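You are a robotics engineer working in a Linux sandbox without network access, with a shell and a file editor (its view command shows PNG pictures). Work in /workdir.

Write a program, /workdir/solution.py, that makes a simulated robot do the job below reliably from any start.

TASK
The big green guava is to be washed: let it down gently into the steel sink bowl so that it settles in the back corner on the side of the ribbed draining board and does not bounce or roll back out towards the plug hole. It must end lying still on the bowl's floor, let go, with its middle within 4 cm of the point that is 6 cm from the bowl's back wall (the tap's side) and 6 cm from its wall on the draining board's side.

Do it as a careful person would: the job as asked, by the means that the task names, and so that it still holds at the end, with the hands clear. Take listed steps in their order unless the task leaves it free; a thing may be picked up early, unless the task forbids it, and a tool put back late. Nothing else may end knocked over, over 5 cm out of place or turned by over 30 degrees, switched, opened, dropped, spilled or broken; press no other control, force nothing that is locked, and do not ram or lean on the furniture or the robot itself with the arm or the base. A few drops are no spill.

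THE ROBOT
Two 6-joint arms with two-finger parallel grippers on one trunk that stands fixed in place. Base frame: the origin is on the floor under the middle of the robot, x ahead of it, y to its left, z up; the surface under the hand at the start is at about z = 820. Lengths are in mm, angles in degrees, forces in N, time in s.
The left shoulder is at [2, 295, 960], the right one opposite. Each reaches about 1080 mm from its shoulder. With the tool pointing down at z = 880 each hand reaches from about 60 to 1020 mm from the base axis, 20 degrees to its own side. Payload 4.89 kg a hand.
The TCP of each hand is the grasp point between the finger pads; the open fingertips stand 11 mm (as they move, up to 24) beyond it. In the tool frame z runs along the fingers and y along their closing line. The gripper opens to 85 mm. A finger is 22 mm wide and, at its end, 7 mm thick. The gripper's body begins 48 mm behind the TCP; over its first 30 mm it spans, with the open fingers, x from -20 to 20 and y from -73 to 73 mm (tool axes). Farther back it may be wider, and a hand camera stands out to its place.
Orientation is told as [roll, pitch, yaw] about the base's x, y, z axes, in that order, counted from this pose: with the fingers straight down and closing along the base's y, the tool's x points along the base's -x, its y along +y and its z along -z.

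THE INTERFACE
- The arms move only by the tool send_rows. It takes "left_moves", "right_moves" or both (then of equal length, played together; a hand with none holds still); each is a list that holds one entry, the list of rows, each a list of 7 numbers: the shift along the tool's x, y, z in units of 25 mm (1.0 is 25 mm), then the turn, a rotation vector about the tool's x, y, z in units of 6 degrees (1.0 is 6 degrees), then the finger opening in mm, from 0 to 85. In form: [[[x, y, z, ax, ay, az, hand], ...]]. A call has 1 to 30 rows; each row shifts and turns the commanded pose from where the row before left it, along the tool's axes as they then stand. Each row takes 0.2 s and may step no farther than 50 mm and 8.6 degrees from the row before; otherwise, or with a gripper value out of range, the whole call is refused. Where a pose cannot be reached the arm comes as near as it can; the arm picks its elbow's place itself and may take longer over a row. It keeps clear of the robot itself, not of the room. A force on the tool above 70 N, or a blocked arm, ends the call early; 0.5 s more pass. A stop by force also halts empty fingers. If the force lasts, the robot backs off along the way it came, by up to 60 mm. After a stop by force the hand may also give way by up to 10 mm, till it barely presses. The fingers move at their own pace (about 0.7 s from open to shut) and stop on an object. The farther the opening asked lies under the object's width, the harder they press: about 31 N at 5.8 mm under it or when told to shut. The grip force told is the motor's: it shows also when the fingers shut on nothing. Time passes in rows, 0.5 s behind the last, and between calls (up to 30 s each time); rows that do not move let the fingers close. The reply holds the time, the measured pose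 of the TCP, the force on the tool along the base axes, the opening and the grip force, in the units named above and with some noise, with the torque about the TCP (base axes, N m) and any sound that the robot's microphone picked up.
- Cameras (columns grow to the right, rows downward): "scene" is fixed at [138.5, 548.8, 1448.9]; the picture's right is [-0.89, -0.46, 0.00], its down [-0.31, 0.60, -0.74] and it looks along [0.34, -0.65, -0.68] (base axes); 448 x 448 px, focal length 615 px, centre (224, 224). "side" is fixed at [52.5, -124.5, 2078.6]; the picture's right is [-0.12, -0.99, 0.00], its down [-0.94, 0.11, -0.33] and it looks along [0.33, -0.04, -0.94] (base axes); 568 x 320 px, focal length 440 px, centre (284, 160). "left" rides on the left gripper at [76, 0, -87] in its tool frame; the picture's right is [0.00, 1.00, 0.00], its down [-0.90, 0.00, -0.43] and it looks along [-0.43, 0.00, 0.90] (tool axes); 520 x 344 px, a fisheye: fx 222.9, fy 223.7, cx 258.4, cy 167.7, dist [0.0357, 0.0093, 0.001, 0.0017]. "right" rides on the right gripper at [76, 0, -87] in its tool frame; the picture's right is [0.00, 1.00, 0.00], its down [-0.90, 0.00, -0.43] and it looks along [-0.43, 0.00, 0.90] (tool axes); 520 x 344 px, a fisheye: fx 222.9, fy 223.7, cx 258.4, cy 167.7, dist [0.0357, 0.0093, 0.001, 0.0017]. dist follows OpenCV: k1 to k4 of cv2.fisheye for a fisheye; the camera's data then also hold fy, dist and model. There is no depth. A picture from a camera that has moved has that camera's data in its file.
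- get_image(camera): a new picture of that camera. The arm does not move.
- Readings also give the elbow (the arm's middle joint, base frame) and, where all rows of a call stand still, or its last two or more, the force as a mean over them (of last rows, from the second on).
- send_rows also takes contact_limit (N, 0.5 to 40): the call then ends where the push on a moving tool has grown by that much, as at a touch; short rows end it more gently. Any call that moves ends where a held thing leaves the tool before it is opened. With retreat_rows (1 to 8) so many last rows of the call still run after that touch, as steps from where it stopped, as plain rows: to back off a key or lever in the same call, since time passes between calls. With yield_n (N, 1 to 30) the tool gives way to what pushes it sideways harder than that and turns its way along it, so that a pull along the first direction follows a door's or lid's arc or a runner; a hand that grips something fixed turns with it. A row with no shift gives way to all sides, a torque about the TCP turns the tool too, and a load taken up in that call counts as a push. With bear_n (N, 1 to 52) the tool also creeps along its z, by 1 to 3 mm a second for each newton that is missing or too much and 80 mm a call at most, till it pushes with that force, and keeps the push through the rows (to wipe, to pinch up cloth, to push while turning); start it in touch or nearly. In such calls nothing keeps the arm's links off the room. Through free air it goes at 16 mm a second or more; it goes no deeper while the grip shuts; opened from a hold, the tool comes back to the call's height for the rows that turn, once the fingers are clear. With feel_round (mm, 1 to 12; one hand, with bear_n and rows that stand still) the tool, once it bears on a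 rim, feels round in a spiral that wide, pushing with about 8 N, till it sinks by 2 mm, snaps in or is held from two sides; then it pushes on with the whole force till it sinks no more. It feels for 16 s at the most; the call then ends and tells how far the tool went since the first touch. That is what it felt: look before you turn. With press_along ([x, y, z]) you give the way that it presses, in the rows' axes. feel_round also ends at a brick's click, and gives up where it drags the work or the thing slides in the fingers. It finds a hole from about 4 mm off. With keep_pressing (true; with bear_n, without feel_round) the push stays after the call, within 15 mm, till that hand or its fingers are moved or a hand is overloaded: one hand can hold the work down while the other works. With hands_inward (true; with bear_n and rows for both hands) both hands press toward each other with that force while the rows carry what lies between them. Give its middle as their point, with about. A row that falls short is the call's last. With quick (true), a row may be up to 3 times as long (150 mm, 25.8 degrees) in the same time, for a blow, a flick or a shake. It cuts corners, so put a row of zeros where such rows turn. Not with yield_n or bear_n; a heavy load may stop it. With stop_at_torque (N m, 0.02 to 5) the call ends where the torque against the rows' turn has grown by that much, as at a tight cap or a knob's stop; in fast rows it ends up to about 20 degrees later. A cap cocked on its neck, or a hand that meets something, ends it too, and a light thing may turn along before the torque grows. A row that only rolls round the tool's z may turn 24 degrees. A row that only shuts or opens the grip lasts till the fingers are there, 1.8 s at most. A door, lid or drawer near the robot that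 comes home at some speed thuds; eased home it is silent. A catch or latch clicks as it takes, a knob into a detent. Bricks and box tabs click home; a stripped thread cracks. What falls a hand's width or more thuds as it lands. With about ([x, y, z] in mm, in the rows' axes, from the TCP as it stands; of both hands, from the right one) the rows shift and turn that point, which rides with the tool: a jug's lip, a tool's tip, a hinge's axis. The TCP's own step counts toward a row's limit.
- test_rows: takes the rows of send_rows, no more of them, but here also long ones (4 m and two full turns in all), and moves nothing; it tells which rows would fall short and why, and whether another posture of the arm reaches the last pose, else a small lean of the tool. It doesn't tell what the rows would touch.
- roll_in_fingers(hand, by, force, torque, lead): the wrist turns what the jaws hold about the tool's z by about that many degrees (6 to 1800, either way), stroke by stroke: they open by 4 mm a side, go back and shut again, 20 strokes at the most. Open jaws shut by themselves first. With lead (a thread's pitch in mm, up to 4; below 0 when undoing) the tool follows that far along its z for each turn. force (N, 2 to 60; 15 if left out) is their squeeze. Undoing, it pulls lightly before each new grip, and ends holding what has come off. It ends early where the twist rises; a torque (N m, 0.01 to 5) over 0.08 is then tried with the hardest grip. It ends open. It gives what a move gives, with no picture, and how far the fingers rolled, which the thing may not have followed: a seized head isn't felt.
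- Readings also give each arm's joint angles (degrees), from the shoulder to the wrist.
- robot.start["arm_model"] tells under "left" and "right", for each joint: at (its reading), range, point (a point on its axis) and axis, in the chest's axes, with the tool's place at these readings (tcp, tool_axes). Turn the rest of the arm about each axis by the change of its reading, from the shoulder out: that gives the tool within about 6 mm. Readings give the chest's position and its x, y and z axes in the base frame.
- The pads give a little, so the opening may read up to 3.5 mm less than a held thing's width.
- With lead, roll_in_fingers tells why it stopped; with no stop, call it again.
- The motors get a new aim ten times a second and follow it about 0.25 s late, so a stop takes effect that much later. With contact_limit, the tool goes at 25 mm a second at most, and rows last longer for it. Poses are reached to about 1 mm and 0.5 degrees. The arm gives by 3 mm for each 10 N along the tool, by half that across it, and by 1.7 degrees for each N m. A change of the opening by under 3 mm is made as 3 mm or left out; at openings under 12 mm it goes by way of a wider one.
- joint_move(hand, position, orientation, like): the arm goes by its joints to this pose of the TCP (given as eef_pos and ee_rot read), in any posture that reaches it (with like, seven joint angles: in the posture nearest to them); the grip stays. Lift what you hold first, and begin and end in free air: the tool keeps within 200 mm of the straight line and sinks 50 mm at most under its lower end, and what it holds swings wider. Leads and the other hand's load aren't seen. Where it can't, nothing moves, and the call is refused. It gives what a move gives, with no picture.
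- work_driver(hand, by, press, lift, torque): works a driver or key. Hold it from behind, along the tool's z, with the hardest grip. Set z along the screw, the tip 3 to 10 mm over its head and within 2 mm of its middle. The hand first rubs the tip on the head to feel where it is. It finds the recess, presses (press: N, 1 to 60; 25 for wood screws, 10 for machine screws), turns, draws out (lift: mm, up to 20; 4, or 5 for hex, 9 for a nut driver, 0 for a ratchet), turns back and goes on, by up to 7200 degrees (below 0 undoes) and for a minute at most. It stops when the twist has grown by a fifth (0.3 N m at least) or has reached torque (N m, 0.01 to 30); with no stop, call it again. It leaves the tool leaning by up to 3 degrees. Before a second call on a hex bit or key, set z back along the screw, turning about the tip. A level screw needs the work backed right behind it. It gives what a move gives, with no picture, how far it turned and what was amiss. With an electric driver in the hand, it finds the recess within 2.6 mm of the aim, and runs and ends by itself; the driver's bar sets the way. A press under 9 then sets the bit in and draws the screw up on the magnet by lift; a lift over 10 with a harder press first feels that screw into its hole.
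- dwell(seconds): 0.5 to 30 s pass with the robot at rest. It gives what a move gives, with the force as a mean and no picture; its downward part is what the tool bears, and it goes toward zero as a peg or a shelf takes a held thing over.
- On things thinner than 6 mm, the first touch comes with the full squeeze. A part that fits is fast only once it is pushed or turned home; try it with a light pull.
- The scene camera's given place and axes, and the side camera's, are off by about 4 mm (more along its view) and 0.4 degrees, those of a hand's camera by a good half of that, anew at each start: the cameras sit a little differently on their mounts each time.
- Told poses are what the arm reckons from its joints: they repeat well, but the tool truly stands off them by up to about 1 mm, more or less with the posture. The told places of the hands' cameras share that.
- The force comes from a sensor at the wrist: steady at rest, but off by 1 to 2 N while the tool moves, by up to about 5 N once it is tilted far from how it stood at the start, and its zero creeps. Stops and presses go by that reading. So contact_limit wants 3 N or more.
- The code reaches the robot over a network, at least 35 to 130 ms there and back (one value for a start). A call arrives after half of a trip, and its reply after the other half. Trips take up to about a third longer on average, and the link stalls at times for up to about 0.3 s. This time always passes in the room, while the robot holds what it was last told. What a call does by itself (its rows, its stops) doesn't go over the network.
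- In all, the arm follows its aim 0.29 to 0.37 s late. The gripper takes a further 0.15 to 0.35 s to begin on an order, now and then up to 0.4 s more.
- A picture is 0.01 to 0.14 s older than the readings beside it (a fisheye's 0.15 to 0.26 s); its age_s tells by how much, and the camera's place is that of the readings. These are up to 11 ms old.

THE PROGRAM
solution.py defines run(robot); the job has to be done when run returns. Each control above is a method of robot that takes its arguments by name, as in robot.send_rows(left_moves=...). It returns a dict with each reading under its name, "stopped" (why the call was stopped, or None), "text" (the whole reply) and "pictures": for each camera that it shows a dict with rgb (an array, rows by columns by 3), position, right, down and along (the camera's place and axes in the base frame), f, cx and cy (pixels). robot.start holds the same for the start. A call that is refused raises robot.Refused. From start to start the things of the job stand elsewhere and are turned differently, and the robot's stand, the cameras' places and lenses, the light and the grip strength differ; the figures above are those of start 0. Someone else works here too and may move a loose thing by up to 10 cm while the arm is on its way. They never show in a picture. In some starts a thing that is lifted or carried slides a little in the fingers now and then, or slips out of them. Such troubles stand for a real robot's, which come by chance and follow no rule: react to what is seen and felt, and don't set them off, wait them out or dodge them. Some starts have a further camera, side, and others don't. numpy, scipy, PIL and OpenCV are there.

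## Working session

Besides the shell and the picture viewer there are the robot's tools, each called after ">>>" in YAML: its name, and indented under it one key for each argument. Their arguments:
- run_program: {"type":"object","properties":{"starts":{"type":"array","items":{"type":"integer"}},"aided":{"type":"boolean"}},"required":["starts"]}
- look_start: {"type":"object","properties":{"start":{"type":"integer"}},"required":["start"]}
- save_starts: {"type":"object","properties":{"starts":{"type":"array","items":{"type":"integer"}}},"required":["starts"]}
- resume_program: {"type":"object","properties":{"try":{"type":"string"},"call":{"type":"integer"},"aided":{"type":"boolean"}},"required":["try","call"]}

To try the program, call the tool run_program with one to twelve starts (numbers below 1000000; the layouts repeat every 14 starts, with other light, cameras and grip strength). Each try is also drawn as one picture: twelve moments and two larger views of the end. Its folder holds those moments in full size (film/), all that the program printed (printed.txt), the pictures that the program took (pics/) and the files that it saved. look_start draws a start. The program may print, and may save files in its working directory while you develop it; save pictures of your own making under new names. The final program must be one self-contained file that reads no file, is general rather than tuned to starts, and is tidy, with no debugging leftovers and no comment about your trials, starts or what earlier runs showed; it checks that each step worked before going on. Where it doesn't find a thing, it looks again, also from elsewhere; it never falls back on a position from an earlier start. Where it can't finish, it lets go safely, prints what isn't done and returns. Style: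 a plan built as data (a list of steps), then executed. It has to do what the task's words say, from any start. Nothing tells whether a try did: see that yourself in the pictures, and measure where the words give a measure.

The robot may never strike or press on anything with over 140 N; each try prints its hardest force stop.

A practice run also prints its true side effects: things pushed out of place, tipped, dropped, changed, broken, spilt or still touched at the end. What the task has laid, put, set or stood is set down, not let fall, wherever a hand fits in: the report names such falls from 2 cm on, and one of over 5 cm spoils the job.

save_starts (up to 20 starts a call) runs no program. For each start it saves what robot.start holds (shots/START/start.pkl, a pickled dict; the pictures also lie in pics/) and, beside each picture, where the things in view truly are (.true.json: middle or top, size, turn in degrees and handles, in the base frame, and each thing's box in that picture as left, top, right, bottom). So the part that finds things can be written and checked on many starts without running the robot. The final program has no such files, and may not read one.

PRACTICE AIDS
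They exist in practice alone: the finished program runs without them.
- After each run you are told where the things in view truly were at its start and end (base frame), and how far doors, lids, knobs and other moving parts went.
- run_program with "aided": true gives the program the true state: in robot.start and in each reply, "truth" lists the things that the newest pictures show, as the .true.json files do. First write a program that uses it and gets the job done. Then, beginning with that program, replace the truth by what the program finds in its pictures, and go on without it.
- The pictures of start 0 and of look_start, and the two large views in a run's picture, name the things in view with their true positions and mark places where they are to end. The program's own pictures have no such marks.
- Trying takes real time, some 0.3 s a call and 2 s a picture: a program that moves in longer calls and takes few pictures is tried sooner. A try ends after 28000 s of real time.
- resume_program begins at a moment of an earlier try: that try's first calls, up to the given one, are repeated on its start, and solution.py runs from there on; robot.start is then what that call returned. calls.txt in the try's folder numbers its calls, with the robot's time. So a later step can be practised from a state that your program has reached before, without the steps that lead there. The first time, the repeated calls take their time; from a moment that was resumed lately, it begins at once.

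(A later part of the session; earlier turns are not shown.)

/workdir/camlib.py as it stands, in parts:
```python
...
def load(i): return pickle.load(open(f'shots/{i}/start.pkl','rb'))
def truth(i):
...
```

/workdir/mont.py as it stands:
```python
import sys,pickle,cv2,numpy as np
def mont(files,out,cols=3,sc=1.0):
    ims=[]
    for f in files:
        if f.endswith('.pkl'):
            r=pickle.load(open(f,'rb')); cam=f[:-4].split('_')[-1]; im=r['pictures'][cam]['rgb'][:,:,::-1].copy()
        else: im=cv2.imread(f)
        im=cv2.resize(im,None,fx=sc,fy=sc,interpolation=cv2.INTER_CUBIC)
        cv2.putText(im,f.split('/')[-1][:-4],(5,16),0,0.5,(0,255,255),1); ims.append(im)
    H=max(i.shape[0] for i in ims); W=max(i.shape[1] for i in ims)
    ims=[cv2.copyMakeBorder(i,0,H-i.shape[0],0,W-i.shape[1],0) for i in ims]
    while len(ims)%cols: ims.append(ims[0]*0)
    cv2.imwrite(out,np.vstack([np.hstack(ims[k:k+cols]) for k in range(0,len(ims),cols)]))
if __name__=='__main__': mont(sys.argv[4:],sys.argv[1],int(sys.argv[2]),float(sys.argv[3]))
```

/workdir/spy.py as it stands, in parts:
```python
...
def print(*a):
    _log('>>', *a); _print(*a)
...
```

>>> run_program:
  starts: [100,101,102,103,104,105,106,107,108,109,110,111]

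```text
start 100: the program ran to its end; ended at 66 s after 33 calls; force stops 0; side effects: none; picture: runs/012_start100/film.png
truly, at the start (base frame, mm): guava middle [467.0, -288.0, 853.0], turned -88.0 degrees; sink bowl inside top [510.0, 21.0, 650.0], turned -90.0 degrees; rice bowl middle [470.0, -420.0, 845.0], turned 90.0 degrees; tap spout middle [667.0, 21.0, 1092.0], turned to 0.0 degrees (shut 0.0, open 60.0); plate middle [665.0, -450.0, 830.0], turned 90.0 degrees; tomato middle [346.0, -409.0, 843.0], turned 90.0 degrees; dish soap dispenser head middle [587.0, -770.0, 983.0], slid to -0.0 (shut 0.0, open 18.0); dish soap dispenser middle [600.0, -770.0, 885.0], turned -90.0 degrees; rice bowl middle [470.0, -770.0, 847.0], turned 90.0 degrees; tap lever middle [745.0, -39.0, 892.0], turned to 0.0 degrees (shut 0.0, open 40.0); soup bowl middle [770.0, -780.0, 851.0], turned 90.0 degrees; plug middle [739.0, 195.0, 836.0], turned -90.0 degrees; sponge middle [320.0, 350.0, 836.0]
truly, at the end (base frame, mm): guava middle [628.0, -135.0, 685.0], turned -89.0 degrees; sink bowl inside top [510.0, 21.0, 650.0], turned -90.0 degrees; tap spout middle [667.0, 21.0, 1092.0], turned to 0.0 degrees (shut 0.0, open 60.0); sponge middle [320.0, 350.0, 836.0]; tap lever middle [745.0, -39.0, 892.0], turned to 0.0 degrees (shut 0.0, open 40.0); rice bowl middle [470.0, -420.0, 845.0], turned 90.0 degrees; dish rack middle [622.0, 428.0, 883.0], turned -180.0 degrees; tomato middle [346.0, -409.0, 843.0], turned 90.0 degrees; chilli drawer middle [771.0, 437.0, 1099.0], slid to 0.0 (shut 0.0, open 91.0); nutmeg drawer middle [771.0, 437.0, 1167.0], slid to 0.0 (shut 0.0, open 91.0)
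truly, parts that move: tap spout turns from 0 (shut) to 60 (open) degrees: 0 at the start, 0 to 0 on the way, 0 at the end; dish soap dispenser head slides from 0 (shut) to 18 (open) mm: -0 at the start, -0 to -0 on the way, -0 at the end; tap lever turns from 0 (shut) to 40 (open) degrees: 0 at the start, 0 to 0 on the way, 0 at the end; chilli drawer slides from 0 (shut) to 91 (open) mm: 0 at the start, 0 to 0 on the way, 0 at the end; nutmeg drawer slides from 0 (shut) to 91 (open) mm: 0 at the start, 0 to 0 on the way, 0 at the end
The guava lies still in the corner, 9 mm from its goal.

start 101: the program ran to its end; ended at 68 s after 34 calls; force stops 0; side effects: none; picture: runs/012_start101/film.png
truly, at the start (base frame, mm): guava middle [384.0, -311.0, 853.0], turned 91.0 degrees; sink bowl inside top [510.0, 21.0, 650.0], turned -90.0 degrees; dish soap dispenser head middle [587.0, -770.0, 983.0], slid to -0.0 (shut 0.0, open 18.0); tap spout middle [667.0, 21.0, 1092.0], turned to 0.0 degrees (shut 0.0, open 60.0); dish soap dispenser middle [600.0, -770.0, 885.0], turned -90.0 degrees; rice bowl middle [470.0, -420.0, 845.0], turned 90.0 degrees; plate middle [665.0, -450.0, 830.0], turned 90.0 degrees; rice bowl middle [470.0, -770.0, 847.0], turned 90.0 degrees; tomato middle [346.0, -409.0, 843.0], turned 90.0 degrees; tap lever middle [745.0, -39.0, 892.0], turned to 0.0 degrees (shut 0.0, open 40.0); soup bowl middle [770.0, -780.0, 851.0], turned 90.0 degrees; plug middle [739.0, 195.0, 836.0], turned -90.0 degrees; phone middle [450.0, -980.0, 824.0], turned -90.0 degrees
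truly, at the end (base frame, mm): guava middle [625.0, -128.0, 685.0], turned 88.0 degrees; sink bowl inside top [510.0, 21.0, 650.0], turned -90.0 degrees; tap spout middle [667.0, 21.0, 1092.0], turned to 0.0 degrees (shut 0.0, open 60.0); sponge middle [320.0, 350.0, 836.0]; tap lever middle [745.0, -39.0, 892.0], turned to 0.0 degrees (shut 0.0, open 40.0); rice bowl middle [470.0, -420.0, 845.0], turned 90.0 degrees; dish rack middle [622.0, 428.0, 883.0], turned -180.0 degrees; tomato middle [346.0, -409.0, 843.0], turned 90.0 degrees; chilli drawer middle [771.0, 437.0, 1099.0], slid to 0.0 (shut 0.0, open 91.0)
truly, parts that move: dish soap dispenser head slides from 0 (shut) to 18 (open) mm: -0 at the start, -0 to -0 on the way, -0 at the end; tap spout turns from 0 (shut) to 60 (open) degrees: 0 at the start, 0 to 0 on the way, 0 at the end; tap lever turns from 0 (shut) to 40 (open) degrees: 0 at the start, 0 to 0 on the way, 0 at the end; chilli drawer slides from 0 (shut) to 91 (open) mm: 0 at the start, 0 to 0 on the way, 0 at the end
The guava lies still in the corner, 9 mm from its goal.

start 102: the program ran to its end; ended at 71 s after 34 calls; force stops 0; side effects: none; picture: runs/012_start102/film.png
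truly, at the start (base frame, mm): guava middle [374.0, -191.0, 853.0], turned -91.0 degrees; sink bowl inside top [510.0, 120.0, 650.0], turned -90.0 degrees; tap spout middle [667.0, 120.0, 1092.0], turned to 0.0 degrees (shut 0.0, open 60.0); dish soap dispenser head middle [587.0, -670.0, 983.0], slid to -0.0 (shut 0.0, open 18.0); rice bowl middle [470.0, -320.0, 845.0], turned 90.0 degrees; plate middle [665.0, -350.0, 830.0], turned 90.0 degrees; tap lever middle [745.0, 61.0, 892.0], turned to 0.0 degrees (shut 0.0, open 40.0); dish soap dispenser middle [600.0, -670.0, 885.0], turned -90.0 degrees; tomato middle [345.0, -309.0, 843.0], turned 90.0 degrees; rice bowl middle [470.0, -670.0, 847.0], turned 90.0 degrees; plug middle [739.0, 295.0, 836.0], turned -90.0 degrees; soup bowl middle [770.0, -680.0, 851.0], turned 90.0 degrees; emergency lamp plug middle [833.0, -740.0, 1020.0], turned -90.0 degrees; dish rack middle [622.0, 528.0, 883.0], turned -180.0 degrees; emergency lamp cord middle [819.0, -778.0, 1148.0]
truly, at the end (base frame, mm): guava middle [629.0, -32.0, 685.0], turned -91.0 degrees; sink bowl inside top [510.0, 120.0, 650.0], turned -90.0 degrees; tap spout middle [667.0, 120.0, 1092.0], turned to 0.0 degrees (shut 0.0, open 60.0); sponge middle [320.0, 450.0, 836.0]; tap lever middle [745.0, 61.0, 892.0], turned to 0.0 degrees (shut 0.0, open 40.0); rice bowl middle [470.0, -320.0, 845.0], turned 90.0 degrees; dish rack middle [622.0, 528.0, 883.0], turned -180.0 degrees; tomato middle [345.0, -309.0, 843.0], turned 90.0 degrees; chilli drawer middle [771.0, 536.0, 1099.0], slid to 0.0 (shut 0.0, open 91.0)
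truly, parts that move: tap spout turns from 0 (shut) to 60 (open) degrees: 0 at the start, 0 to 0 on the way, 0 at the end; dish soap dispenser head slides from 0 (shut) to 18 (open) mm: -0 at the start, -0 to -0 on the way, -0 at the end; tap lever turns from 0 (shut) to 40 (open) degrees: 0 at the start, 0 to 0 on the way, 0 at the end; chilli drawer slides from 0 (shut) to 91 (open) mm: 0 at the start, 0 to 0 on the way, 0 at the end; right sink door turns from 0 (shut) to 100 (open) degrees: 0 at the start, 0 to 0 on the way, 0 at the end
The guava lies still in the corner, 9 mm from its goal.

start 103: the program ran to its end; ended at 66 s after 32 calls; force stops 0; side effects: none; picture: runs/012_start103/film.png
truly, at the start (base frame, mm): guava middle [569.0, -311.0, 853.0], turned 2.0 degrees; sink bowl inside top [560.0, 21.0, 650.0], turned -90.0 degrees; tap spout middle [717.0, 21.0, 1092.0], turned to 0.0 degrees (shut 0.0, open 60.0); rice bowl middle [520.0, -420.0, 845.0], turned 90.0 degrees; tomato middle [396.0, -409.0, 843.0], turned 90.0 degrees; plate middle [715.0, -450.0, 830.0], turned 90.0 degrees; tap lever middle [795.0, -39.0, 892.0], turned to 0.0 degrees (shut 0.0, open 40.0); dish soap dispenser head middle [637.0, -770.0, 983.0], slid to -0.0 (shut 0.0, open 18.0); rice bowl middle [520.0, -770.0, 847.0], turned 90.0 degrees; dish soap dispenser middle [650.0, -770.0, 885.0], turned -90.0 degrees; plug middle [789.0, 195.0, 836.0], turned -90.0 degrees
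truly, at the end (base frame, mm): guava middle [676.0, -126.0, 685.0], turned 17.0 degrees; sink bowl inside top [560.0, 21.0, 650.0], turned -90.0 degrees; tap spout middle [717.0, 21.0, 1092.0], turned to 0.0 degrees (shut 0.0, open 60.0); sponge middle [370.0, 350.0, 836.0]; tap lever middle [795.0, -39.0, 892.0], turned to 0.0 degrees (shut 0.0, open 40.0); rice bowl middle [520.0, -420.0, 845.0], turned 90.0 degrees; dish rack middle [672.0, 428.0, 883.0], turned -180.0 degrees; tomato middle [396.0, -409.0, 843.0], turned 90.0 degrees; chilli drawer middle [821.0, 437.0, 1099.0], slid to 0.0 (shut 0.0, open 91.0); plate middle [715.0, -450.0, 830.0], turned 90.0 degrees
truly, parts that move: tap spout turns from 0 (shut) to 60 (open) degrees: 0 at the start, 0 to 0 on the way, 0 at the end; tap lever turns from 0 (shut) to 40 (open) degrees: 0 at the start, 0 to 0 on the way, 0 at the end; dish soap dispenser head slides from 0 (shut) to 18 (open) mm: -0 at the start, -0 to -0 on the way, -0 at the end; chilli drawer slides from 0 (shut) to 91 (open) mm: 0 at the start, 0 to 0 on the way, 0 at the end
The guava lies still in the corner, 9 mm from its goal.

start 104: the program ran to its end; ended at 66 s after 33 calls; force stops 0; side effects: none; picture: runs/012_start104/film.png
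truly, at the start (base frame, mm): guava middle [506.0, -292.0, 853.0], turned 86.0 degrees; sink bowl inside top [560.0, 21.0, 650.0], turned -90.0 degrees; tap spout middle [717.0, 21.0, 1092.0], turned to 0.0 degrees (shut 0.0, open 60.0); rice bowl middle [520.0, -420.0, 845.0], turned 90.0 degrees; dish soap dispenser head middle [637.0, -770.0, 983.0], slid to -0.0 (shut 0.0, open 18.0); plate middle [715.0, -450.0, 830.0], turned 90.0 degrees; tomato middle [396.0, -409.0, 843.0], turned 90.0 degrees; dish soap dispenser middle [650.0, -770.0, 885.0], turned -90.0 degrees; rice bowl middle [520.0, -770.0, 847.0], turned 90.0 degrees; tap lever middle [795.0, -39.0, 892.0], turned to 0.0 degrees (shut 0.0, open 40.0); soup bowl middle [820.0, -780.0, 851.0], turned 90.0 degrees; sponge middle [370.0, 350.0, 836.0]; emergency lamp plug middle [883.0, -840.0, 1020.0], turned -90.0 degrees
truly, at the end (base frame, mm): guava middle [679.0, -128.0, 685.0], turned 86.0 degrees; sink bowl inside top [560.0, 21.0, 650.0], turned -90.0 degrees; tap spout middle [717.0, 21.0, 1092.0], turned to 0.0 degrees (shut 0.0, open 60.0); sponge middle [370.0, 350.0, 836.0]; tap lever middle [795.0, -39.0, 892.0], turned to 0.0 degrees (shut 0.0, open 40.0); dish rack middle [672.0, 428.0, 883.0], turned -180.0 degrees; rice bowl middle [520.0, -420.0, 845.0], turned 90.0 degrees; tomato middle [396.0, -409.0, 843.0], turned 90.0 degrees; chilli drawer middle [821.0, 437.0, 1099.0], slid to 0.0 (shut 0.0, open 91.0); nutmeg drawer middle [821.0, 437.0, 1167.0], slid to 0.0 (shut 0.0, open 91.0)
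truly, parts that move: tap spout turns from 0 (shut) to 60 (open) degrees: 0 at the start, 0 to 0 on the way, 0 at the end; dish soap dispenser head slides from 0 (shut) to 18 (open) mm: -0 at the start, -0 to -0 on the way, -0 at the end; tap lever turns from 0 (shut) to 40 (open) degrees: 0 at the start, 0 to 0 on the way, 0 at the end; chilli drawer slides from 0 (shut) to 91 (open) mm: 0 at the start, 0 to 0 on the way, 0 at the end; nutmeg drawer slides from 0 (shut) to 91 (open) mm: 0 at the start, 0 to 0 on the way, 0 at the end
The guava lies still in the corner, 7 mm from its goal.

start 105: the program ran to its end; ended at 67 s after 33 calls; force stops 0; side effects: none; picture: runs/012_start105/film.png
truly, at the start (base frame, mm): guava middle [499.0, -259.0, 853.0], turned -88.0 degrees; sink bowl inside top [510.0, 71.0, 650.0], turned -90.0 degrees; tap spout middle [667.0, 71.0, 1092.0], turned to 0.0 degrees (shut 0.0, open 60.0); rice bowl middle [470.0, -370.0, 845.0], turned 90.0 degrees; tomato middle [346.0, -359.0, 843.0], turned 90.0 degrees; tap lever middle [745.0, 11.0, 892.0], turned to 0.0 degrees (shut 0.0, open 40.0); plate middle [665.0, -400.0, 830.0], turned 90.0 degrees; dish soap dispenser head middle [587.0, -720.0, 983.0], slid to -0.0 (shut 0.0, open 18.0); rice bowl middle [470.0, -720.0, 847.0], turned 90.0 degrees; plug middle [739.0, 245.0, 836.0], turned -90.0 degrees; dish soap dispenser middle [600.0, -720.0, 885.0], turned -90.0 degrees
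truly, at the end (base frame, mm): guava middle [629.0, -83.0, 685.0], turned -72.0 degrees; sink bowl inside top [510.0, 71.0, 650.0], turned -90.0 degrees; tap spout middle [667.0, 71.0, 1092.0], turned to 0.0 degrees (shut 0.0, open 60.0); sponge middle [320.0, 400.0, 836.0]; tap lever middle [745.0, 11.0, 892.0], turned to 0.0 degrees (shut 0.0, open 40.0); rice bowl middle [470.0, -370.0, 845.0], turned 90.0 degrees; dish rack middle [622.0, 478.0, 883.0], turned -180.0 degrees; tomato middle [346.0, -359.0, 843.0], turned 90.0 degrees; chilli drawer middle [771.0, 487.0, 1099.0], slid to 0.0 (shut 0.0, open 91.0)
truly, parts that move: tap spout turns from 0 (shut) to 60 (open) degrees: 0 at the start, 0 to 0 on the way, 0 at the end; tap lever turns from 0 (shut) to 40 (open) degrees: 0 at the start, 0 to 0 on the way, 0 at the end; dish soap dispenser head slides from 0 (shut) to 18 (open) mm: -0 at the start, -0 to -0 on the way, -0 at the end; chilli drawer slides from 0 (shut) to 91 (open) mm: 0 at the start, 0 to 0 on the way, 0 at the end
The guava lies still in the corner, 5 mm from its goal.

start 106: the program ran to its end; ended at 66 s after 34 calls; force stops 0; side effects: none; picture: runs/012_start106/film.png
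truly, at the start (base frame, mm): guava middle [410.0, -161.0, 853.0], turned -86.0 degrees; sink bowl inside top [560.0, 120.0, 650.0], turned -90.0 degrees; tap spout middle [717.0, 120.0, 1092.0], turned to 0.0 degrees (shut 0.0, open 60.0); plate middle [715.0, -350.0, 830.0], turned 90.0 degrees; rice bowl middle [520.0, -320.0, 845.0], turned 90.0 degrees; dish soap dispenser head middle [637.0, -670.0, 983.0], slid to -0.0 (shut 0.0, open 18.0); dish soap dispenser middle [650.0, -670.0, 885.0], turned -90.0 degrees; tap lever middle [795.0, 61.0, 892.0], turned to 0.0 degrees (shut 0.0, open 40.0); tomato middle [395.0, -309.0, 843.0], turned 90.0 degrees; soup bowl middle [820.0, -680.0, 851.0], turned 90.0 degrees; rice bowl middle [520.0, -670.0, 847.0], turned 90.0 degrees; plug middle [789.0, 295.0, 836.0], turned -90.0 degrees; emergency lamp plug middle [883.0, -740.0, 1020.0], turned -90.0 degrees; sponge middle [370.0, 450.0, 836.0]; dish rack middle [672.0, 528.0, 883.0], turned -180.0 degrees
truly, at the end (base frame, mm): guava middle [679.0, -29.0, 685.0], turned -86.0 degrees; sink bowl inside top [560.0, 120.0, 650.0], turned -90.0 degrees; tap spout middle [717.0, 120.0, 1092.0], turned to 0.0 degrees (shut 0.0, open 60.0); sponge middle [370.0, 450.0, 836.0]; tap lever middle [795.0, 61.0, 892.0], turned to 0.0 degrees (shut 0.0, open 40.0); dish rack middle [672.0, 528.0, 883.0], turned -180.0 degrees; rice bowl middle [520.0, -320.0, 845.0], turned 90.0 degrees; tomato middle [395.0, -309.0, 843.0], turned 90.0 degrees; chilli drawer middle [821.0, 536.0, 1099.0], slid to 0.0 (shut 0.0, open 91.0); nutmeg drawer middle [821.0, 536.0, 1167.0], slid to 0.0 (shut 0.0, open 91.0)
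truly, parts that move: tap spout turns from 0 (shut) to 60 (open) degrees: 0 at the start, 0 to 0 on the way, 0 at the end; dish soap dispenser head slides from 0 (shut) to 18 (open) mm: -0 at the start, -0 to -0 on the way, -0 at the end; tap lever turns from 0 (shut) to 40 (open) degrees: 0 at the start, 0 to 0 on the way, 0 at the end; chilli drawer slides from 0 (shut) to 91 (open) mm: 0 at the start, 0 to 0 on the way, 0 at the end; nutmeg drawer slides from 0 (shut) to 91 (open) mm: 0 at the start, 0 to 0 on the way, 0 at the end
The guava lies still in the corner, 8 mm from its goal.

start 107: the program ran to its end; ended at 66 s after 33 calls; force stops 0; side effects: none; picture: runs/012_start107/film.png
truly, at the start (base frame, mm): guava middle [494.0, -222.0, 853.0], turned 85.0 degrees; sink bowl inside top [560.0, 70.0, 650.0], turned -90.0 degrees; tap spout middle [717.0, 70.0, 1092.0], turned to 0.0 degrees (shut 0.0, open 60.0); plate middle [715.0, -400.0, 830.0], turned 90.0 degrees; rice bowl middle [520.0, -370.0, 845.0], turned 90.0 degrees; dish soap dispenser head middle [637.0, -720.0, 983.0], slid to -0.0 (shut 0.0, open 18.0); tomato middle [395.0, -359.0, 843.0], turned 90.0 degrees; tap lever middle [795.0, 11.0, 892.0], turned to 0.0 degrees (shut 0.0, open 40.0); dish soap dispenser middle [650.0, -720.0, 885.0], turned -90.0 degrees; rice bowl middle [520.0, -720.0, 847.0], turned 90.0 degrees; plug middle [789.0, 245.0, 836.0], turned -90.0 degrees; soup bowl middle [820.0, -730.0, 851.0], turned 90.0 degrees; sponge middle [370.0, 400.0, 836.0]; emergency lamp plug middle [883.0, -790.0, 1020.0], turned -90.0 degrees; dish rack middle [672.0, 478.0, 883.0], turned -180.0 degrees
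truly, at the end (base frame, mm): guava middle [676.0, -79.0, 685.0], turned 85.0 degrees; sink bowl inside top [560.0, 70.0, 650.0], turned -90.0 degrees; tap spout middle [717.0, 70.0, 1092.0], turned to 0.0 degrees (shut 0.0, open 60.0); sponge middle [370.0, 400.0, 836.0]; tap lever middle [795.0, 11.0, 892.0], turned to 0.0 degrees (shut 0.0, open 40.0); rice bowl middle [520.0, -370.0, 845.0], turned 90.0 degrees; dish rack middle [672.0, 478.0, 883.0], turned -180.0 degrees; tomato middle [395.0, -359.0, 843.0], turned 90.0 degrees; chilli drawer middle [821.0, 486.0, 1099.0], slid to 0.0 (shut 0.0, open 91.0); nutmeg drawer middle [821.0, 486.0, 1167.0], slid to 0.0 (shut 0.0, open 91.0); plate middle [715.0, -400.0, 830.0], turned 90.0 degrees
truly, parts that move: tap spout turns from 0 (shut) to 60 (open) degrees: 0 at the start, 0 to 0 on the way, 0 at the end; dish soap dispenser head slides from 0 (shut) to 18 (open) mm: -0 at the start, -0 to -0 on the way, -0 at the end; tap lever turns from 0 (shut) to 40 (open) degrees: 0 at the start, 0 to 0 on the way, 0 at the end; chilli drawer slides from 0 (shut) to 91 (open) mm: 0 at the start, 0 to 0 on the way, 0 at the end; nutmeg drawer slides from 0 (shut) to 91 (open) mm: 0 at the start, 0 to 0 on the way, 0 at the end
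The guava lies still in the corner, 8 mm from its goal.

start 108: the program ran to its end; ended at 64 s after 33 calls; force stops 0; side effects: none; picture: runs/012_start108/film.png
truly, at the start (base frame, mm): guava middle [589.0, -150.0, 853.0], turned 1.0 degrees; sink bowl inside top [560.0, 121.0, 650.0], turned -90.0 degrees; rice bowl middle [520.0, -320.0, 845.0], turned 90.0 degrees; tap spout middle [717.0, 121.0, 1092.0], turned to 0.0 degrees (shut 0.0, open 60.0); tomato middle [395.0, -309.0, 843.0], turned 90.0 degrees; plate middle [715.0, -350.0, 830.0], turned 90.0 degrees; dish soap dispenser head middle [637.0, -670.0, 983.0], slid to -0.0 (shut 0.0, open 18.0); tap lever middle [795.0, 61.0, 892.0], turned to 0.0 degrees (shut 0.0, open 40.0); rice bowl middle [520.0, -670.0, 847.0], turned 90.0 degrees; dish soap dispenser middle [650.0, -670.0, 885.0], turned -90.0 degrees; plug middle [789.0, 295.0, 836.0], turned -90.0 degrees; sponge middle [370.0, 450.0, 836.0]; dish rack middle [672.0, 528.0, 883.0], turned -180.0 degrees
truly, at the end (base frame, mm): guava middle [679.0, -25.0, 685.0], turned 1.0 degrees; sink bowl inside top [560.0, 121.0, 650.0], turned -90.0 degrees; tap spout middle [717.0, 121.0, 1092.0], turned to 0.0 degrees (shut 0.0, open 60.0); sponge middle [370.0, 450.0, 836.0]; tap lever middle [795.0, 61.0, 892.0], turned to 0.0 degrees (shut 0.0, open 40.0); rice bowl middle [520.0, -320.0, 845.0], turned 90.0 degrees; dish rack middle [672.0, 528.0, 883.0], turned -180.0 degrees; tomato middle [395.0, -309.0, 843.0], turned 90.0 degrees; chilli drawer middle [821.0, 537.0, 1099.0], slid to 0.0 (shut 0.0, open 91.0); plate middle [715.0, -350.0, 830.0], turned 90.0 degrees
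truly, parts that move: tap spout turns from 0 (shut) to 60 (open) degrees: 0 at the start, 0 to 0 on the way, 0 at the end; dish soap dispenser head slides from 0 (shut) to 18 (open) mm: -0 at the start, -0 to -0 on the way, -0 at the end; tap lever turns from 0 (shut) to 40 (open) degrees: 0 at the start, 0 to 0 on the way, 0 at the end; chilli drawer slides from 0 (shut) to 91 (open) mm: 0 at the start, 0 to 0 on the way, 0 at the end
The guava lies still in the corner, 6 mm from its goal.

start 109: the program ran to its end; ended at 69 s after 34 calls; force stops 0; side effects: none; picture: runs/012_start109/film.png
truly, at the start (base frame, mm): guava middle [363.0, -270.0, 853.0], turned -180.0 degrees; sink bowl inside top [510.0, 71.0, 650.0], turned -90.0 degrees; tap spout middle [667.0, 71.0, 1092.0], turned to 0.0 degrees (shut 0.0, open 60.0); dish soap dispenser head middle [587.0, -720.0, 983.0], slid to -0.0 (shut 0.0, open 18.0); rice bowl middle [470.0, -370.0, 845.0], turned 90.0 degrees; dish soap dispenser middle [600.0, -720.0, 885.0], turned -90.0 degrees; rice bowl middle [470.0, -720.0, 847.0], turned 90.0 degrees; tomato middle [346.0, -359.0, 843.0], turned 90.0 degrees; tap lever middle [745.0, 11.0, 892.0], turned to 0.0 degrees (shut 0.0, open 40.0); plate middle [665.0, -400.0, 830.0], turned 90.0 degrees; soup bowl middle [770.0, -730.0, 851.0], turned 90.0 degrees; emergency lamp plug middle [833.0, -790.0, 1020.0], turned -90.0 degrees
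truly, at the end (base frame, mm): guava middle [627.0, -79.0, 685.0], turned -180.0 degrees; sink bowl inside top [510.0, 71.0, 650.0], turned -90.0 degrees; tap spout middle [667.0, 71.0, 1092.0], turned to 0.0 degrees (shut 0.0, open 60.0); sponge middle [320.0, 400.0, 836.0]; tap lever middle [745.0, 11.0, 892.0], turned to 0.0 degrees (shut 0.0, open 40.0); dish rack middle [622.0, 478.0, 883.0], turned -180.0 degrees; rice bowl middle [470.0, -370.0, 845.0], turned 90.0 degrees; tomato middle [346.0, -359.0, 843.0], turned 90.0 degrees; chilli drawer middle [771.0, 487.0, 1099.0], slid to 0.0 (shut 0.0, open 91.0)
truly, parts that move: tap spout turns from 0 (shut) to 60 (open) degrees: 0 at the start, 0 to 0 on the way, 0 at the end; dish soap dispenser head slides from 0 (shut) to 18 (open) mm: -0 at the start, -0 to -0 on the way, -0 at the end; tap lever turns from 0 (shut) to 40 (open) degrees: 0 at the start, 0 to 0 on the way, 0 at the end; chilli drawer slides from 0 (shut) to 91 (open) mm: 0 at the start, 0 to 0 on the way, 0 at the end
The guava lies still in the corner, 7 mm from its goal.

start 110: the program ran to its end; ended at 67 s after 35 calls; force stops 0; side effects: none; picture: runs/012_start110/film.png
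truly, at the start (base frame, mm): guava middle [659.0, -247.0, 853.0], turned 178.0 degrees; sink bowl inside top [560.0, 71.0, 650.0], turned -90.0 degrees; tap spout middle [717.0, 71.0, 1092.0], turned to 0.0 degrees (shut 0.0, open 60.0); dish soap dispenser head middle [637.0, -720.0, 983.0], slid to -0.0 (shut 0.0, open 18.0); plate middle [715.0, -400.0, 830.0], turned 90.0 degrees; rice bowl middle [520.0, -370.0, 845.0], turned 90.0 degrees; dish soap dispenser middle [650.0, -720.0, 885.0], turned -90.0 degrees; rice bowl middle [520.0, -720.0, 847.0], turned 90.0 degrees; tap lever middle [795.0, 11.0, 892.0], turned to 0.0 degrees (shut 0.0, open 40.0); tomato middle [396.0, -359.0, 843.0], turned 90.0 degrees; plug middle [789.0, 245.0, 836.0], turned -90.0 degrees; soup bowl middle [820.0, -730.0, 851.0], turned 90.0 degrees; sponge middle [370.0, 400.0, 836.0]; dish rack middle [672.0, 478.0, 883.0], turned -180.0 degrees
truly, at the end (base frame, mm): guava middle [676.0, -79.0, 685.0], turned 179.0 degrees; sink bowl inside top [560.0, 71.0, 650.0], turned -90.0 degrees; tap spout middle [717.0, 71.0, 1092.0], turned to 0.0 degrees (shut 0.0, open 60.0); sponge middle [370.0, 400.0, 836.0]; tap lever middle [795.0, 11.0, 892.0], turned to 0.0 degrees (shut 0.0, open 40.0); rice bowl middle [520.0, -370.0, 845.0], turned 90.0 degrees; dish rack middle [672.0, 478.0, 883.0], turned -180.0 degrees; tomato middle [396.0, -359.0, 843.0], turned 90.0 degrees
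truly, parts that move: tap spout turns from 0 (shut) to 60 (open) degrees: 0 at the start, 0 to 0 on the way, 0 at the end; dish soap dispenser head slides from 0 (shut) to 18 (open) mm: -0 at the start, -0 to -0 on the way, -0 at the end; tap lever turns from 0 (shut) to 40 (open) degrees: 0 at the start, 0 to 0 on the way, 0 at the end
The guava lies still in the corner, 9 mm from its goal.

start 111: the program ran to its end; ended at 92 s after 62 calls; force stops 1, the hardest at 95 N; side effects: sink tap spout was changed; picture: runs/012_start111/film.png
truly, at the start (base frame, mm): guava middle [509.0, -310.0, 853.0], turned 3.0 degrees; sink bowl inside top [510.0, 21.0, 650.0], turned -90.0 degrees; tap spout middle [667.0, 21.0, 1092.0], turned to 0.0 degrees (shut 0.0, open 60.0); rice bowl middle [470.0, -420.0, 845.0], turned 90.0 degrees; tap lever middle [745.0, -39.0, 892.0], turned to 0.0 degrees (shut 0.0, open 40.0); tomato middle [346.0, -409.0, 843.0], turned 90.0 degrees; plug middle [739.0, 195.0, 836.0], turned -90.0 degrees; plate middle [665.0, -450.0, 830.0], turned 90.0 degrees; dish soap dispenser head middle [587.0, -770.0, 983.0], slid to -0.0 (shut 0.0, open 18.0); rice bowl middle [470.0, -770.0, 847.0], turned 90.0 degrees; dish soap dispenser middle [600.0, -770.0, 885.0], turned -90.0 degrees; dish rack middle [622.0, 428.0, 883.0], turned -180.0 degrees; chilli drawer middle [771.0, 437.0, 1099.0], slid to 0.0 (shut 0.0, open 91.0); nutmeg drawer middle [771.0, 437.0, 1167.0], slid to 0.0 (shut 0.0, open 91.0)
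truly, at the end (base frame, mm): guava middle [509.0, -310.0, 853.0], turned 3.0 degrees; sink bowl inside top [510.0, 21.0, 650.0], turned -90.0 degrees; rice bowl middle [470.0, -420.0, 845.0], turned 90.0 degrees; tap spout middle [683.0, -26.0, 1092.0], turned to 37.1 degrees (shut 0.0, open 60.0); tomato middle [346.0, -409.0, 843.0], turned 90.0 degrees; plate middle [665.0, -450.0, 830.0], turned 90.0 degrees; plug middle [739.0, 195.0, 836.0], turned -90.0 degrees; tap lever middle [745.0, -39.0, 892.0], turned to 0.0 degrees (shut 0.0, open 40.0); dish rack middle [622.0, 428.0, 883.0], turned -180.0 degrees; chilli drawer middle [771.0, 437.0, 1099.0], slid to 0.0 (shut 0.0, open 91.0); dish soap dispenser head middle [587.0, -770.0, 983.0], slid to -0.0 (shut 0.0, open 18.0); rice bowl middle [470.0, -770.0, 847.0], turned 90.0 degrees; dish soap dispenser middle [600.0, -770.0, 885.0], turned -90.0 degrees; sponge middle [320.0, 350.0, 836.0]; cardamom drawer middle [771.0, 546.0, 1099.0], slid to 0.0 (shut 0.0, open 91.0)
truly, parts that move: tap spout turns from 0 (shut) to 60 (open) degrees: 0 at the start, 0 to 37.1 on the way, 37.1 at the end; tap lever turns from 0 (shut) to 40 (open) degrees: 0 at the start, 0 to 0 on the way, 0 at the end; dish soap dispenser head slides from 0 (shut) to 18 (open) mm: -0 at the start, -0 to -0 on the way, -0 at the end; chilli drawer slides from 0 (shut) to 91 (open) mm: 0 at the start, 0 to 0 on the way, 0 at the end; nutmeg drawer slides from 0 (shut) to 91 (open) mm: 0 at the start, 0 to 0 on the way, 0 at the end; cardamom drawer slides from 0 (shut) to 91 (open) mm: 0 at the start, 0 to 0 on the way, 0 at the end
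Could not find the bowl: the left hand fell short of its aim.
Could not find the bowl: the left hand's move ended early (stopped in row 3 (left hand): the force on the tool passed its limit at 95 N (the readings are from after the stop); the commanded pose is now the measured one).
Could not find the bowl: the sink bowl is not in sight.
Could not find the bowl: the sink bowl is not in sight.
Could not find the bowl: the sink bowl is not in sight.
Could not find the bowl: the sink bowl is not in sight.
Could not find the bowl: the sink bowl is not in sight.
Could not find the bowl: the sink bowl is not in sight.
Could not find the bowl: the sink bowl is not in sight.
Not done: find the bowl, park the left hand, confirm the bowl, find the guava, inspect the guava, approach the guava, take the guava, lift the guava, carry it to the corner, lower it to the floor, let it go, check where it lies.
```

```bash
cd /workdir; cut -c1-220 runs/012_start111/log.txt | head -40; ls runs/012_start111/pics | head -20; ls runs/012_start111/film
```

```text
1 send_ L 1 cmd 85.0 t 1.6 [ 493.4 -430.5 1001.5] [0.0, 0.0, 0.0] F [0.0, 0.2, -0.1] w 85.2 0.0 
2 image left None true
      find_bowl None 1.4s
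3 send_ L 3 cmd 85.0 t 4.5 [ 493.3 -430.5 1001.5] [0.0, 0.0, 0.0] F [-0.1, 0.1, -0.2] w 85.2 0.0 
4 image left None true
      find_bowl None 1.3s
5 send_ L 3 cmd 85.0 t 7.2 [ 494.6 -429.6 1001.5] [0.0, 0.1, 0.0] F [-0.1, 0.1, -0.3] w 85.2 0.1 
>> Could not find the bowl: the left hand fell short of its aim.
6 send_ L 4 cmd 85.0 t 8.3 [ 493.4 -430.5 1001.8] [0.0, 0.0, 0.0] F [0.1, -0.7, 0.0] w 85.2 0.0 stopped in row 3 (left hand): the force on the tool passed its limit at 95 N (the readings
>> Could not find the bowl: the left hand's move ended early (stopped in row 3 (left hand): the force on the tool passed its limit at 95 N (the readings are from after the stop); the commanded pose is now the measured on
7 send_ L 3 cmd 85.0 t 9.7 [ 493.5 -430.4 1001.5] [0.0, 0.0, 0.0] F [-0.5, 0.2, -0.1] w 85.2 0.0 
8 image left None true
      find_bowl None 1.4s
9 send_ L 3 cmd 85.0 t 12.6 [ 493.4 -430.3 1001.5] [0.0, 0.0, 0.0] F [-0.1, 0.0, 0.0] w 85.2 0.0 
10 image left None true
      find_bowl None 1.3s
11 send_ L 3 cmd 85.0 t 15.3 [ 493.4 -430.5 1001.5] [0.0, 0.0, 0.0] F [-0.1, 0.2, -0.2] w 85.2 0.1 
12 image left None true
      find_bowl None 1.3s
13 send_ L 6 cmd 85.0 t 18.8 [ 493.4 -430.4 1001.5] [0.0, 0.0, 0.0] F [-0.5, -0.2, -0.1] w 85.2 0.1 
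14 image left None true
      find_bowl None 1.3s
>> Could not find the bowl: the sink bowl is not in sight.
15 send_ L 4 cmd 85.0 t 21.8 [ 493.3 -430.6 1001.5] [0.0, 0.0, 0.0] F [-0.1, 0.0, -0.4] w 85.2 0.0 
16 image left None true
      find_bowl None 1.3s
17 send_ L 3 cmd 85.0 t 24.5 [ 493.3 -430.4 1001.5] [0.0, 0.0, 0.0] F [-0.2, -0.2, -0.3] w 85.2 0.0 
18 image left None true
      find_bowl None 1.4s
19 send_ L 3 cmd 85.0 t 27.4 [ 493.3 -430.5 1001.5] [0.0, 0.0, 0.0] F [-0.2, -0.2, -0.2] w 85.2 0.1 
20 image left None true
      find_bowl None 1.4s
21 send_ L 6 cmd 85.0 t 30.8 [ 493.4 -430.3 1001.5] [0.0, 0.0, 0.0] F [-0.2, 0.1, -0.1] w 85.2 0.0 
22 image left None true
      find_bowl None 1.3s
>> Could not find the bowl: the sink bowl is not in sight.
23 send_ L 4 cmd 85.0 t 33.8 [ 493.3 -430.5 1001.5] [0.0, 0.0, 0.0] F [0.0, -0.3, 0.0] w 85.2 0.0 
24 image left None true
      find_bowl None 1.4s
25 send_ L 3 cmd 85.0 t 36.7 [ 493.3 -430.4 1001.5] [0.0, 0.0, 0.0] F [-0.2, -0.1, 0.1] w 85.2 0.1 
000_left.json
000_left.png
000_right.json
000_right.png
000_scene.json
000_scene.png
000_side.json
000_side.png
002_left.json
002_left.png
004_left.json
004_left.png
009_left.json
009_left.png
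012_left.json
012_left.png
014_left.json
014_left.png
017_left.json
017_left.png
00_0s.png
01_7s.png
02_19s.png
03_25s.png
04_37s.png
05_43s.png
06_55s.png
07_61s.png
08_74s.png
09_80s.png
10_92s.png
11_92s.png
```

View /workdir/runs/012_start111/film.png

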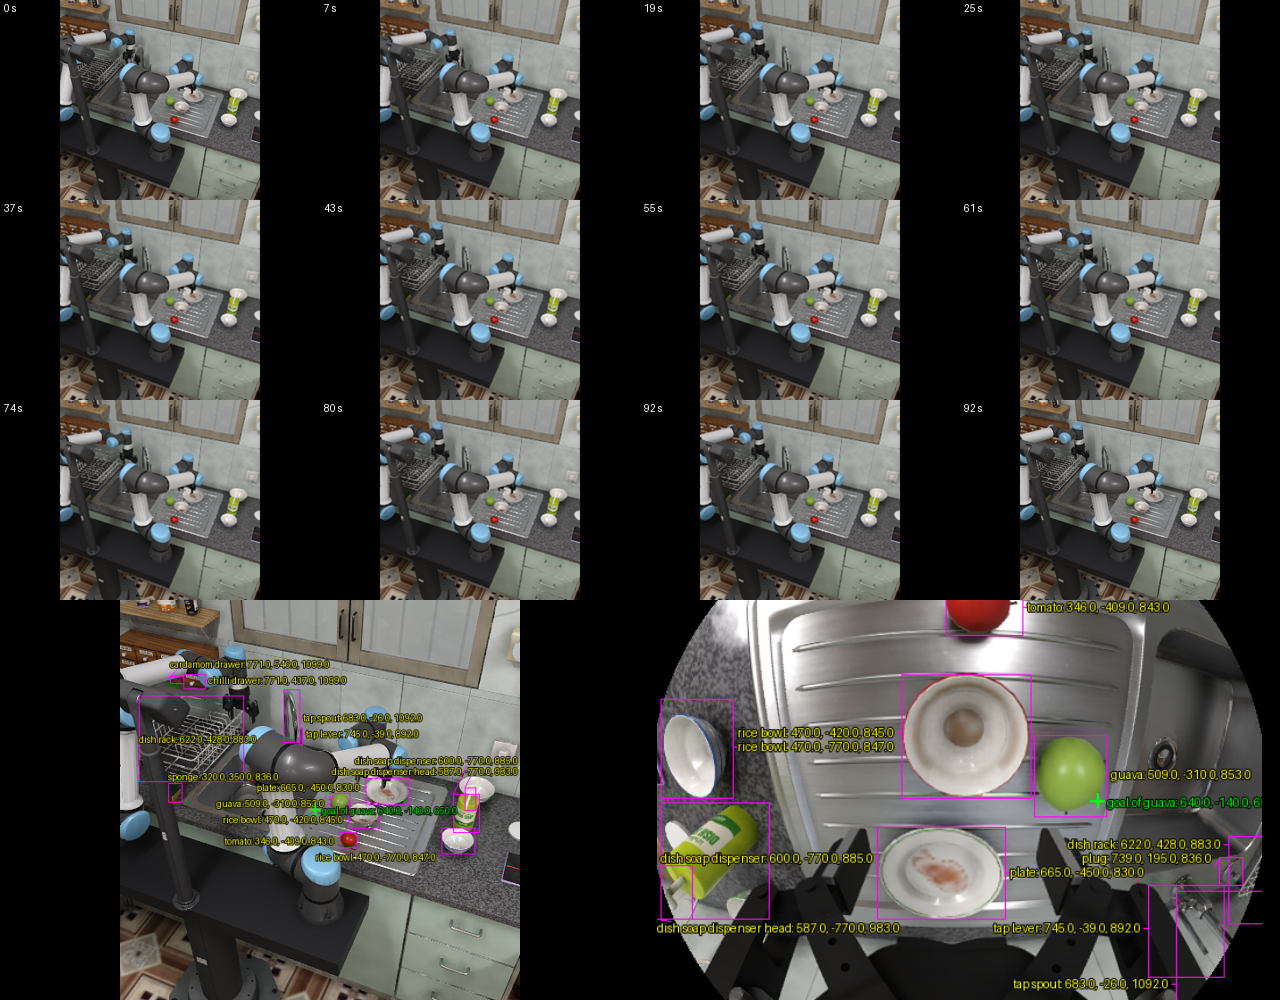

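>>> save_starts:
  starts: [111]

```text
shots/111: start.pkl, pics/000_scene.true.json, pics/000_right.true.json, pics/000_left.true.json, pics/000_side.true.json
```

```bash
cd /workdir; cat camlib.py; ls shots; python3 - <<'EOF'
from camlib import *
import os
np.set_printoptions(precision=0, suppress=True, linewidth=200)
for i in sorted(int(x) for x in os.listdir('shots')):
    s=load(i); T=truth(i); c=np.r_[T['sink bowl inside']['top'][:2],822]
    print(i, c, 'L', np.array(s['left_eef_pos']), np.array(s['left_eef_pos'])-c, s['left_ee_rot'], 'R', np.array(s['right_eef_pos']), np.array(s['right_eef_pos'])-c, s['right_ee_rot'], list(s['pictures']))
EOF
python3 mont.py a.png 2 1 runs/012_start111/pics/000_left.png runs/012_start111/pics/004_left.png runs/012_start111/pics/000_scene.png runs/012_start111/pics/000_side.png
```

```text
import numpy as np, cv2, pickle, json, glob
def project(p, P):
    d=np.asarray(P,float)-p['position']
    x,y,z=d@p['right'],d@p['down'],d@p['along']
    if p.get('model')=='fisheye':
        r=np.hypot(x,y); th=np.arctan2(r,z); k=p['dist']; t2=th*th
        td=th*(1+t2*(k[0]+t2*(k[1]+t2*(k[2]+t2*k[3])))); s=td/np.maximum(r,1e-9)
        return np.stack([p['cx']+p['f']*x*s,p['cy']+p['fy']*y*s],-1)
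    return np.stack([p['cx']+p['f']*x/z,p['cy']+p['f']*y/z],-1)
def ortho(p,z,x0,x1,y0,y1,res=1.0):
    xs=np.arange(x1,x0,-res); ys=np.arange(y1,y0,-res)
    X,Y=np.meshgrid(xs,ys,indexing='ij')
    uv=project(p,np.stack([X,Y,np.full_like(X,z)],-1)).astype(np.float32)
    return cv2.remap(p['rgb'],uv[...,0],uv[...,1],cv2.INTER_CUBIC)
def load(i): return pickle.load(open(f'shots/{i}/start.pkl','rb'))
def truth(i):
    T={}
    for f in glob.glob(f'shots/{i}/pics/*.true.json'):
        for t in json.load(open(f))['things']:
            c=t.get('centre',t.get('top'))
            if t['name']=='rice bowl' and c[1]<-600: continue
            T[t['name']]=t
    return T
0
1
10
11
111
12
13
14
15
16
17
18
19
2
20
21
22
23
24
25
26
27
28
29
3
30
31
32
33
4
5
6
7
8
9
0 [510.  71. 822.] L [ 467.   82. 1081.] [-43.  11. 259.] [0.0, 0.0, 0.1] R [ 632. -458. 1073.] [ 122. -529.  251.] [0.0, 0.0, 0.0] ['scene', 'right', 'left', 'side']
1 [510.  71. 822.] L [ 473.   45. 1109.] [-37. -26. 287.] [-0.1, -0.2, 0.0] R [ 570. -507. 1068.] [  60. -578.  246.] [0.0, 0.0, 0.0] ['scene', 'right', 'left', 'side']
2 [510.  21. 822.] L [ 473.   25. 1108.] [-37.   4. 286.] [0.0, 0.1, 0.0] R [ 490. -569. 1055.] [ -20. -590.  233.] [0.0, 0.0, 0.0] ['scene', 'right', 'left', 'side']
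3 [510.  21. 822.] L [ 474.   24. 1108.] [-36.   2. 286.] [0.0, -0.1, 0.1] R [ 498. -468. 1104.] [ -12. -489.  282.] [-0.1, -0.1, 0.0] ['scene', 'right', 'left', 'side']
4 [510. 120. 822.] L [ 472.   49. 1109.] [-38. -71. 287.] [-0.1, -0.2, 0.0] R [ 652. -396. 1094.] [ 142. -516.  272.] [0.0, 0.0, 0.0] ['scene', 'right', 'left', 'side']
5 [560.  21. 822.] L [ 474.   17. 1108.] [-86.  -4. 286.] [0.0, 0.0, 0.0] R [ 526. -451. 1062.] [ -34. -472.  240.] [0.0, 0.0, 0.0] ['scene', 'right', 'left', 'side']
6 [560.  21. 822.] L [ 474.   26. 1108.] [-86.   5. 286.] [0.0, -0.1, 0.0] R [ 450. -498. 1072.] [-110. -519.  250.] [0.0, -0.1, 0.1] ['scene', 'right', 'left', 'side']
7 [510.  71. 822.] L [ 475.   16. 1106.] [-35. -55. 284.] [0.0, 0.0, 0.1] R [ 563. -470. 1023.] [  53. -540.  201.] [0.0, 0.0, 0.0] ['scene', 'right', 'left', 'side']
8 [560. 121. 822.] L [ 552.   93. 1094.] [ -8. -28. 272.] [0.0, 0.0, 0.1] R [ 541. -355. 1078.] [ -19. -476.  256.] [0.0, 0.1, -0.1] ['scene', 'right', 'left', 'side']
9 [560.  71. 822.] L [ 554.   84. 1070.] [ -6.  13. 248.] [0.0, 0.0, 0.0] R [ 559. -452. 1086.] [  -1. -522.  264.] [0.1, 0.0, 0.0] ['scene', 'right', 'left', 'side']
10 [560. 120. 822.] L [ 552.   94. 1068.] [ -8. -26. 246.] [0.0, 0.0, -0.1] R [ 557. -370. 1003.] [  -3. -490.  181.] [0.0, 0.0, 0.0] ['scene', 'right', 'left', 'side']
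11 [510.  71. 822.] L [ 474.   29. 1108.] [-36. -42. 286.] [0.0, 0.0, 0.0] R [ 500. -376. 1089.] [ -10. -447.  267.] [-0.2, -0.1, 0.1] ['scene', 'right', 'left', 'side']
12 [560.  71. 822.] L [ 472.   50. 1030.] [-88. -22. 208.] [0.0, 0.0, 0.1] R [ 484. -359. 1036.] [ -76. -430.  214.] [0.0, 0.0, 0.0] ['scene', 'right', 'left', 'side']
13 [510.  21. 822.] L [ 474.   -6. 1108.] [-36. -27. 286.] [0.0, 0.0, 0.0] R [ 544. -483. 1076.] [  34. -504.  254.] [0.0, -0.1, 0.0] ['scene', 'right', 'left', 'side']
14 [510.  71. 822.] L [ 474.   25. 1000.] [-36. -46. 178.] [0.0, 0.0, 0.0] R [ 498. -516. 1019.] [ -12. -587.  197.] [0.0, -0.1, 0.1] ['scene', 'right', 'left', 'side']
15 [510.  71. 822.] L [ 467.   81. 1055.] [-43.  10. 233.] [0.0, 0.0, -0.1] R [ 587. -523. 1090.] [  77. -594.  268.] [0.0, 0.0, 0.0] ['scene', 'right', 'left', 'side']
16 [510.  21. 822.] L [ 474.  -24. 1100.] [-36. -45. 278.] [0.0, 0.0, 0.1] R [ 555. -576. 1069.] [  45. -597.  247.] [0.0, -0.1, 0.0] ['scene', 'right', 'left', 'side']
17 [510.  21. 822.] L [ 474.  -15. 1106.] [-36. -36. 284.] [-0.1, 0.0, 0.1] R [ 552. -568. 1098.] [  42. -589.  276.] [0.0, -0.1, 0.0] ['scene', 'right', 'left', 'side']
18 [510. 120. 822.] L [ 467.   82. 1064.] [-43. -38. 242.] [0.0, 0.0, 0.0] R [ 575. -427. 1099.] [  65. -547.  277.] [0.0, 0.0, 0.0] ['scene', 'right', 'left', 'side']
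19 [560.  21. 822.] L [ 554.   78. 1051.] [ -6.  57. 229.] [0.0, 0.1, 0.0] R [ 422. -426. 1093.] [-138. -447.  271.] [-0.1, 0.0, -0.1] ['scene', 'right', 'left', 'side']
20 [560.  21. 822.] L [ 560.  -10. 1066.] [  0. -31. 244.] [-0.1, 0.0, 0.0] R [ 455. -388. 1068.] [-105. -409.  246.] [-0.2, 0.0, 0.1] ['scene', 'right', 'left', 'side']
21 [510.  71. 822.] L [ 466.   90. 1068.] [-44.  19. 246.] [0.0, 0.0, 0.1] R [ 534. -405. 1094.] [  24. -476.  272.] [-0.1, 0.0, 0.1] ['scene', 'right', 'left', 'side']
22 [560. 121. 822.] L [ 540.  148. 1047.] [-20.  27. 225.] [-0.1, -0.1, 0.0] R [ 647. -371. 1074.] [  87. -492.  252.] [-0.1, 0.0, 0.1] ['scene', 'right', 'left']
23 [560.  71. 822.] L [ 548.  117. 1064.] [-12.  46. 242.] [0.0, 0.0, 0.1] R [ 536. -343. 1102.] [ -24. -414.  280.] [0.0, 0.1, 0.0] ['scene', 'right', 'left', 'side']
24 [560. 120. 822.] L [ 534.  171. 1070.] [-26.  51. 248.] [0.0, -0.1, 0.1] R [ 536. -297. 1090.] [ -24. -417.  268.] [0.0, -0.1, 0.0] ['scene', 'right', 'left', 'side']
25 [510.  71. 822.] L [ 474.  -13. 1107.] [-36. -84. 285.] [0.0, 0.2, 0.0] R [ 599. -537. 1073.] [  89. -608.  251.] [0.0, 0.0, 0.0] ['scene', 'right', 'left', 'side']
26 [560.  71. 822.] L [ 549.  112. 1061.] [-11.  41. 239.] [0.0, -0.1, 0.0] R [ 527. -415. 1044.] [ -33. -486.  222.] [0.0, 0.0, 0.0] ['scene', 'right', 'left', 'side']
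27 [510.  21. 822.] L [ 474.  -14. 1108.] [-36. -35. 286.] [0.0, 0.0, 0.0] R [ 533. -496. 1074.] [  23. -518.  252.] [0.0, 0.0, 0.0] ['scene', 'right', 'left', 'side']
28 [510.  71. 822.] L [ 472.   46. 1109.] [-38. -25. 287.] [0.0, -0.1, 0.0] R [ 492. -445. 1092.] [ -18. -516.  270.] [0.0, 0.0, 0.1] ['scene', 'right', 'left', 'side']
29 [510.  71. 822.] L [ 467.   85. 1063.] [-43.  14. 241.] [0.0, 0.0, 0.0] R [ 436. -456. 1106.] [ -74. -527.  284.] [0.1, 0.1, 0.0] ['scene', 'right', 'left', 'side']
30 [510.  21. 822.] L [ 474.   11. 1108.] [-36. -10. 286.] [0.0, 0.0, 0.1] R [ 598. -493. 1078.] [  88. -514.  256.] [0.0, 0.0, 0.0] ['scene', 'right', 'left', 'side']
31 [510.  21. 822.] L [ 472.  -48. 1108.] [-38. -68. 286.] [0.0, 0.0, 0.0] R [ 485. -566. 1082.] [ -25. -587.  260.] [-0.1, -0.1, 0.0] ['scene', 'right', 'left', 'side']
32 [510. 120. 822.] L [ 472.   40. 1106.] [-38. -80. 284.] [-0.1, -0.1, 0.3] R [ 664. -435. 1082.] [ 154. -555.  260.] [0.0, 0.0, 0.0] ['scene', 'right', 'left', 'side']
33 [560.  21. 822.] L [ 557.   65. 1071.] [ -3.  44. 249.] [-0.1, 0.0, 0.0] R [ 485. -520. 1031.] [ -75. -541.  209.] [0.0, -0.1, 0.0] ['scene', 'right', 'left', 'side']
111 [510.  21. 822.] L [ 643.   72. 1013.] [133.  51. 191.] [0.0, 0.0, 0.0] R [ 494. -430. 1002.] [ -16. -451.  180.] [0.0, 0.0, 0.0] ['scene', 'right', 'left', 'side']
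```

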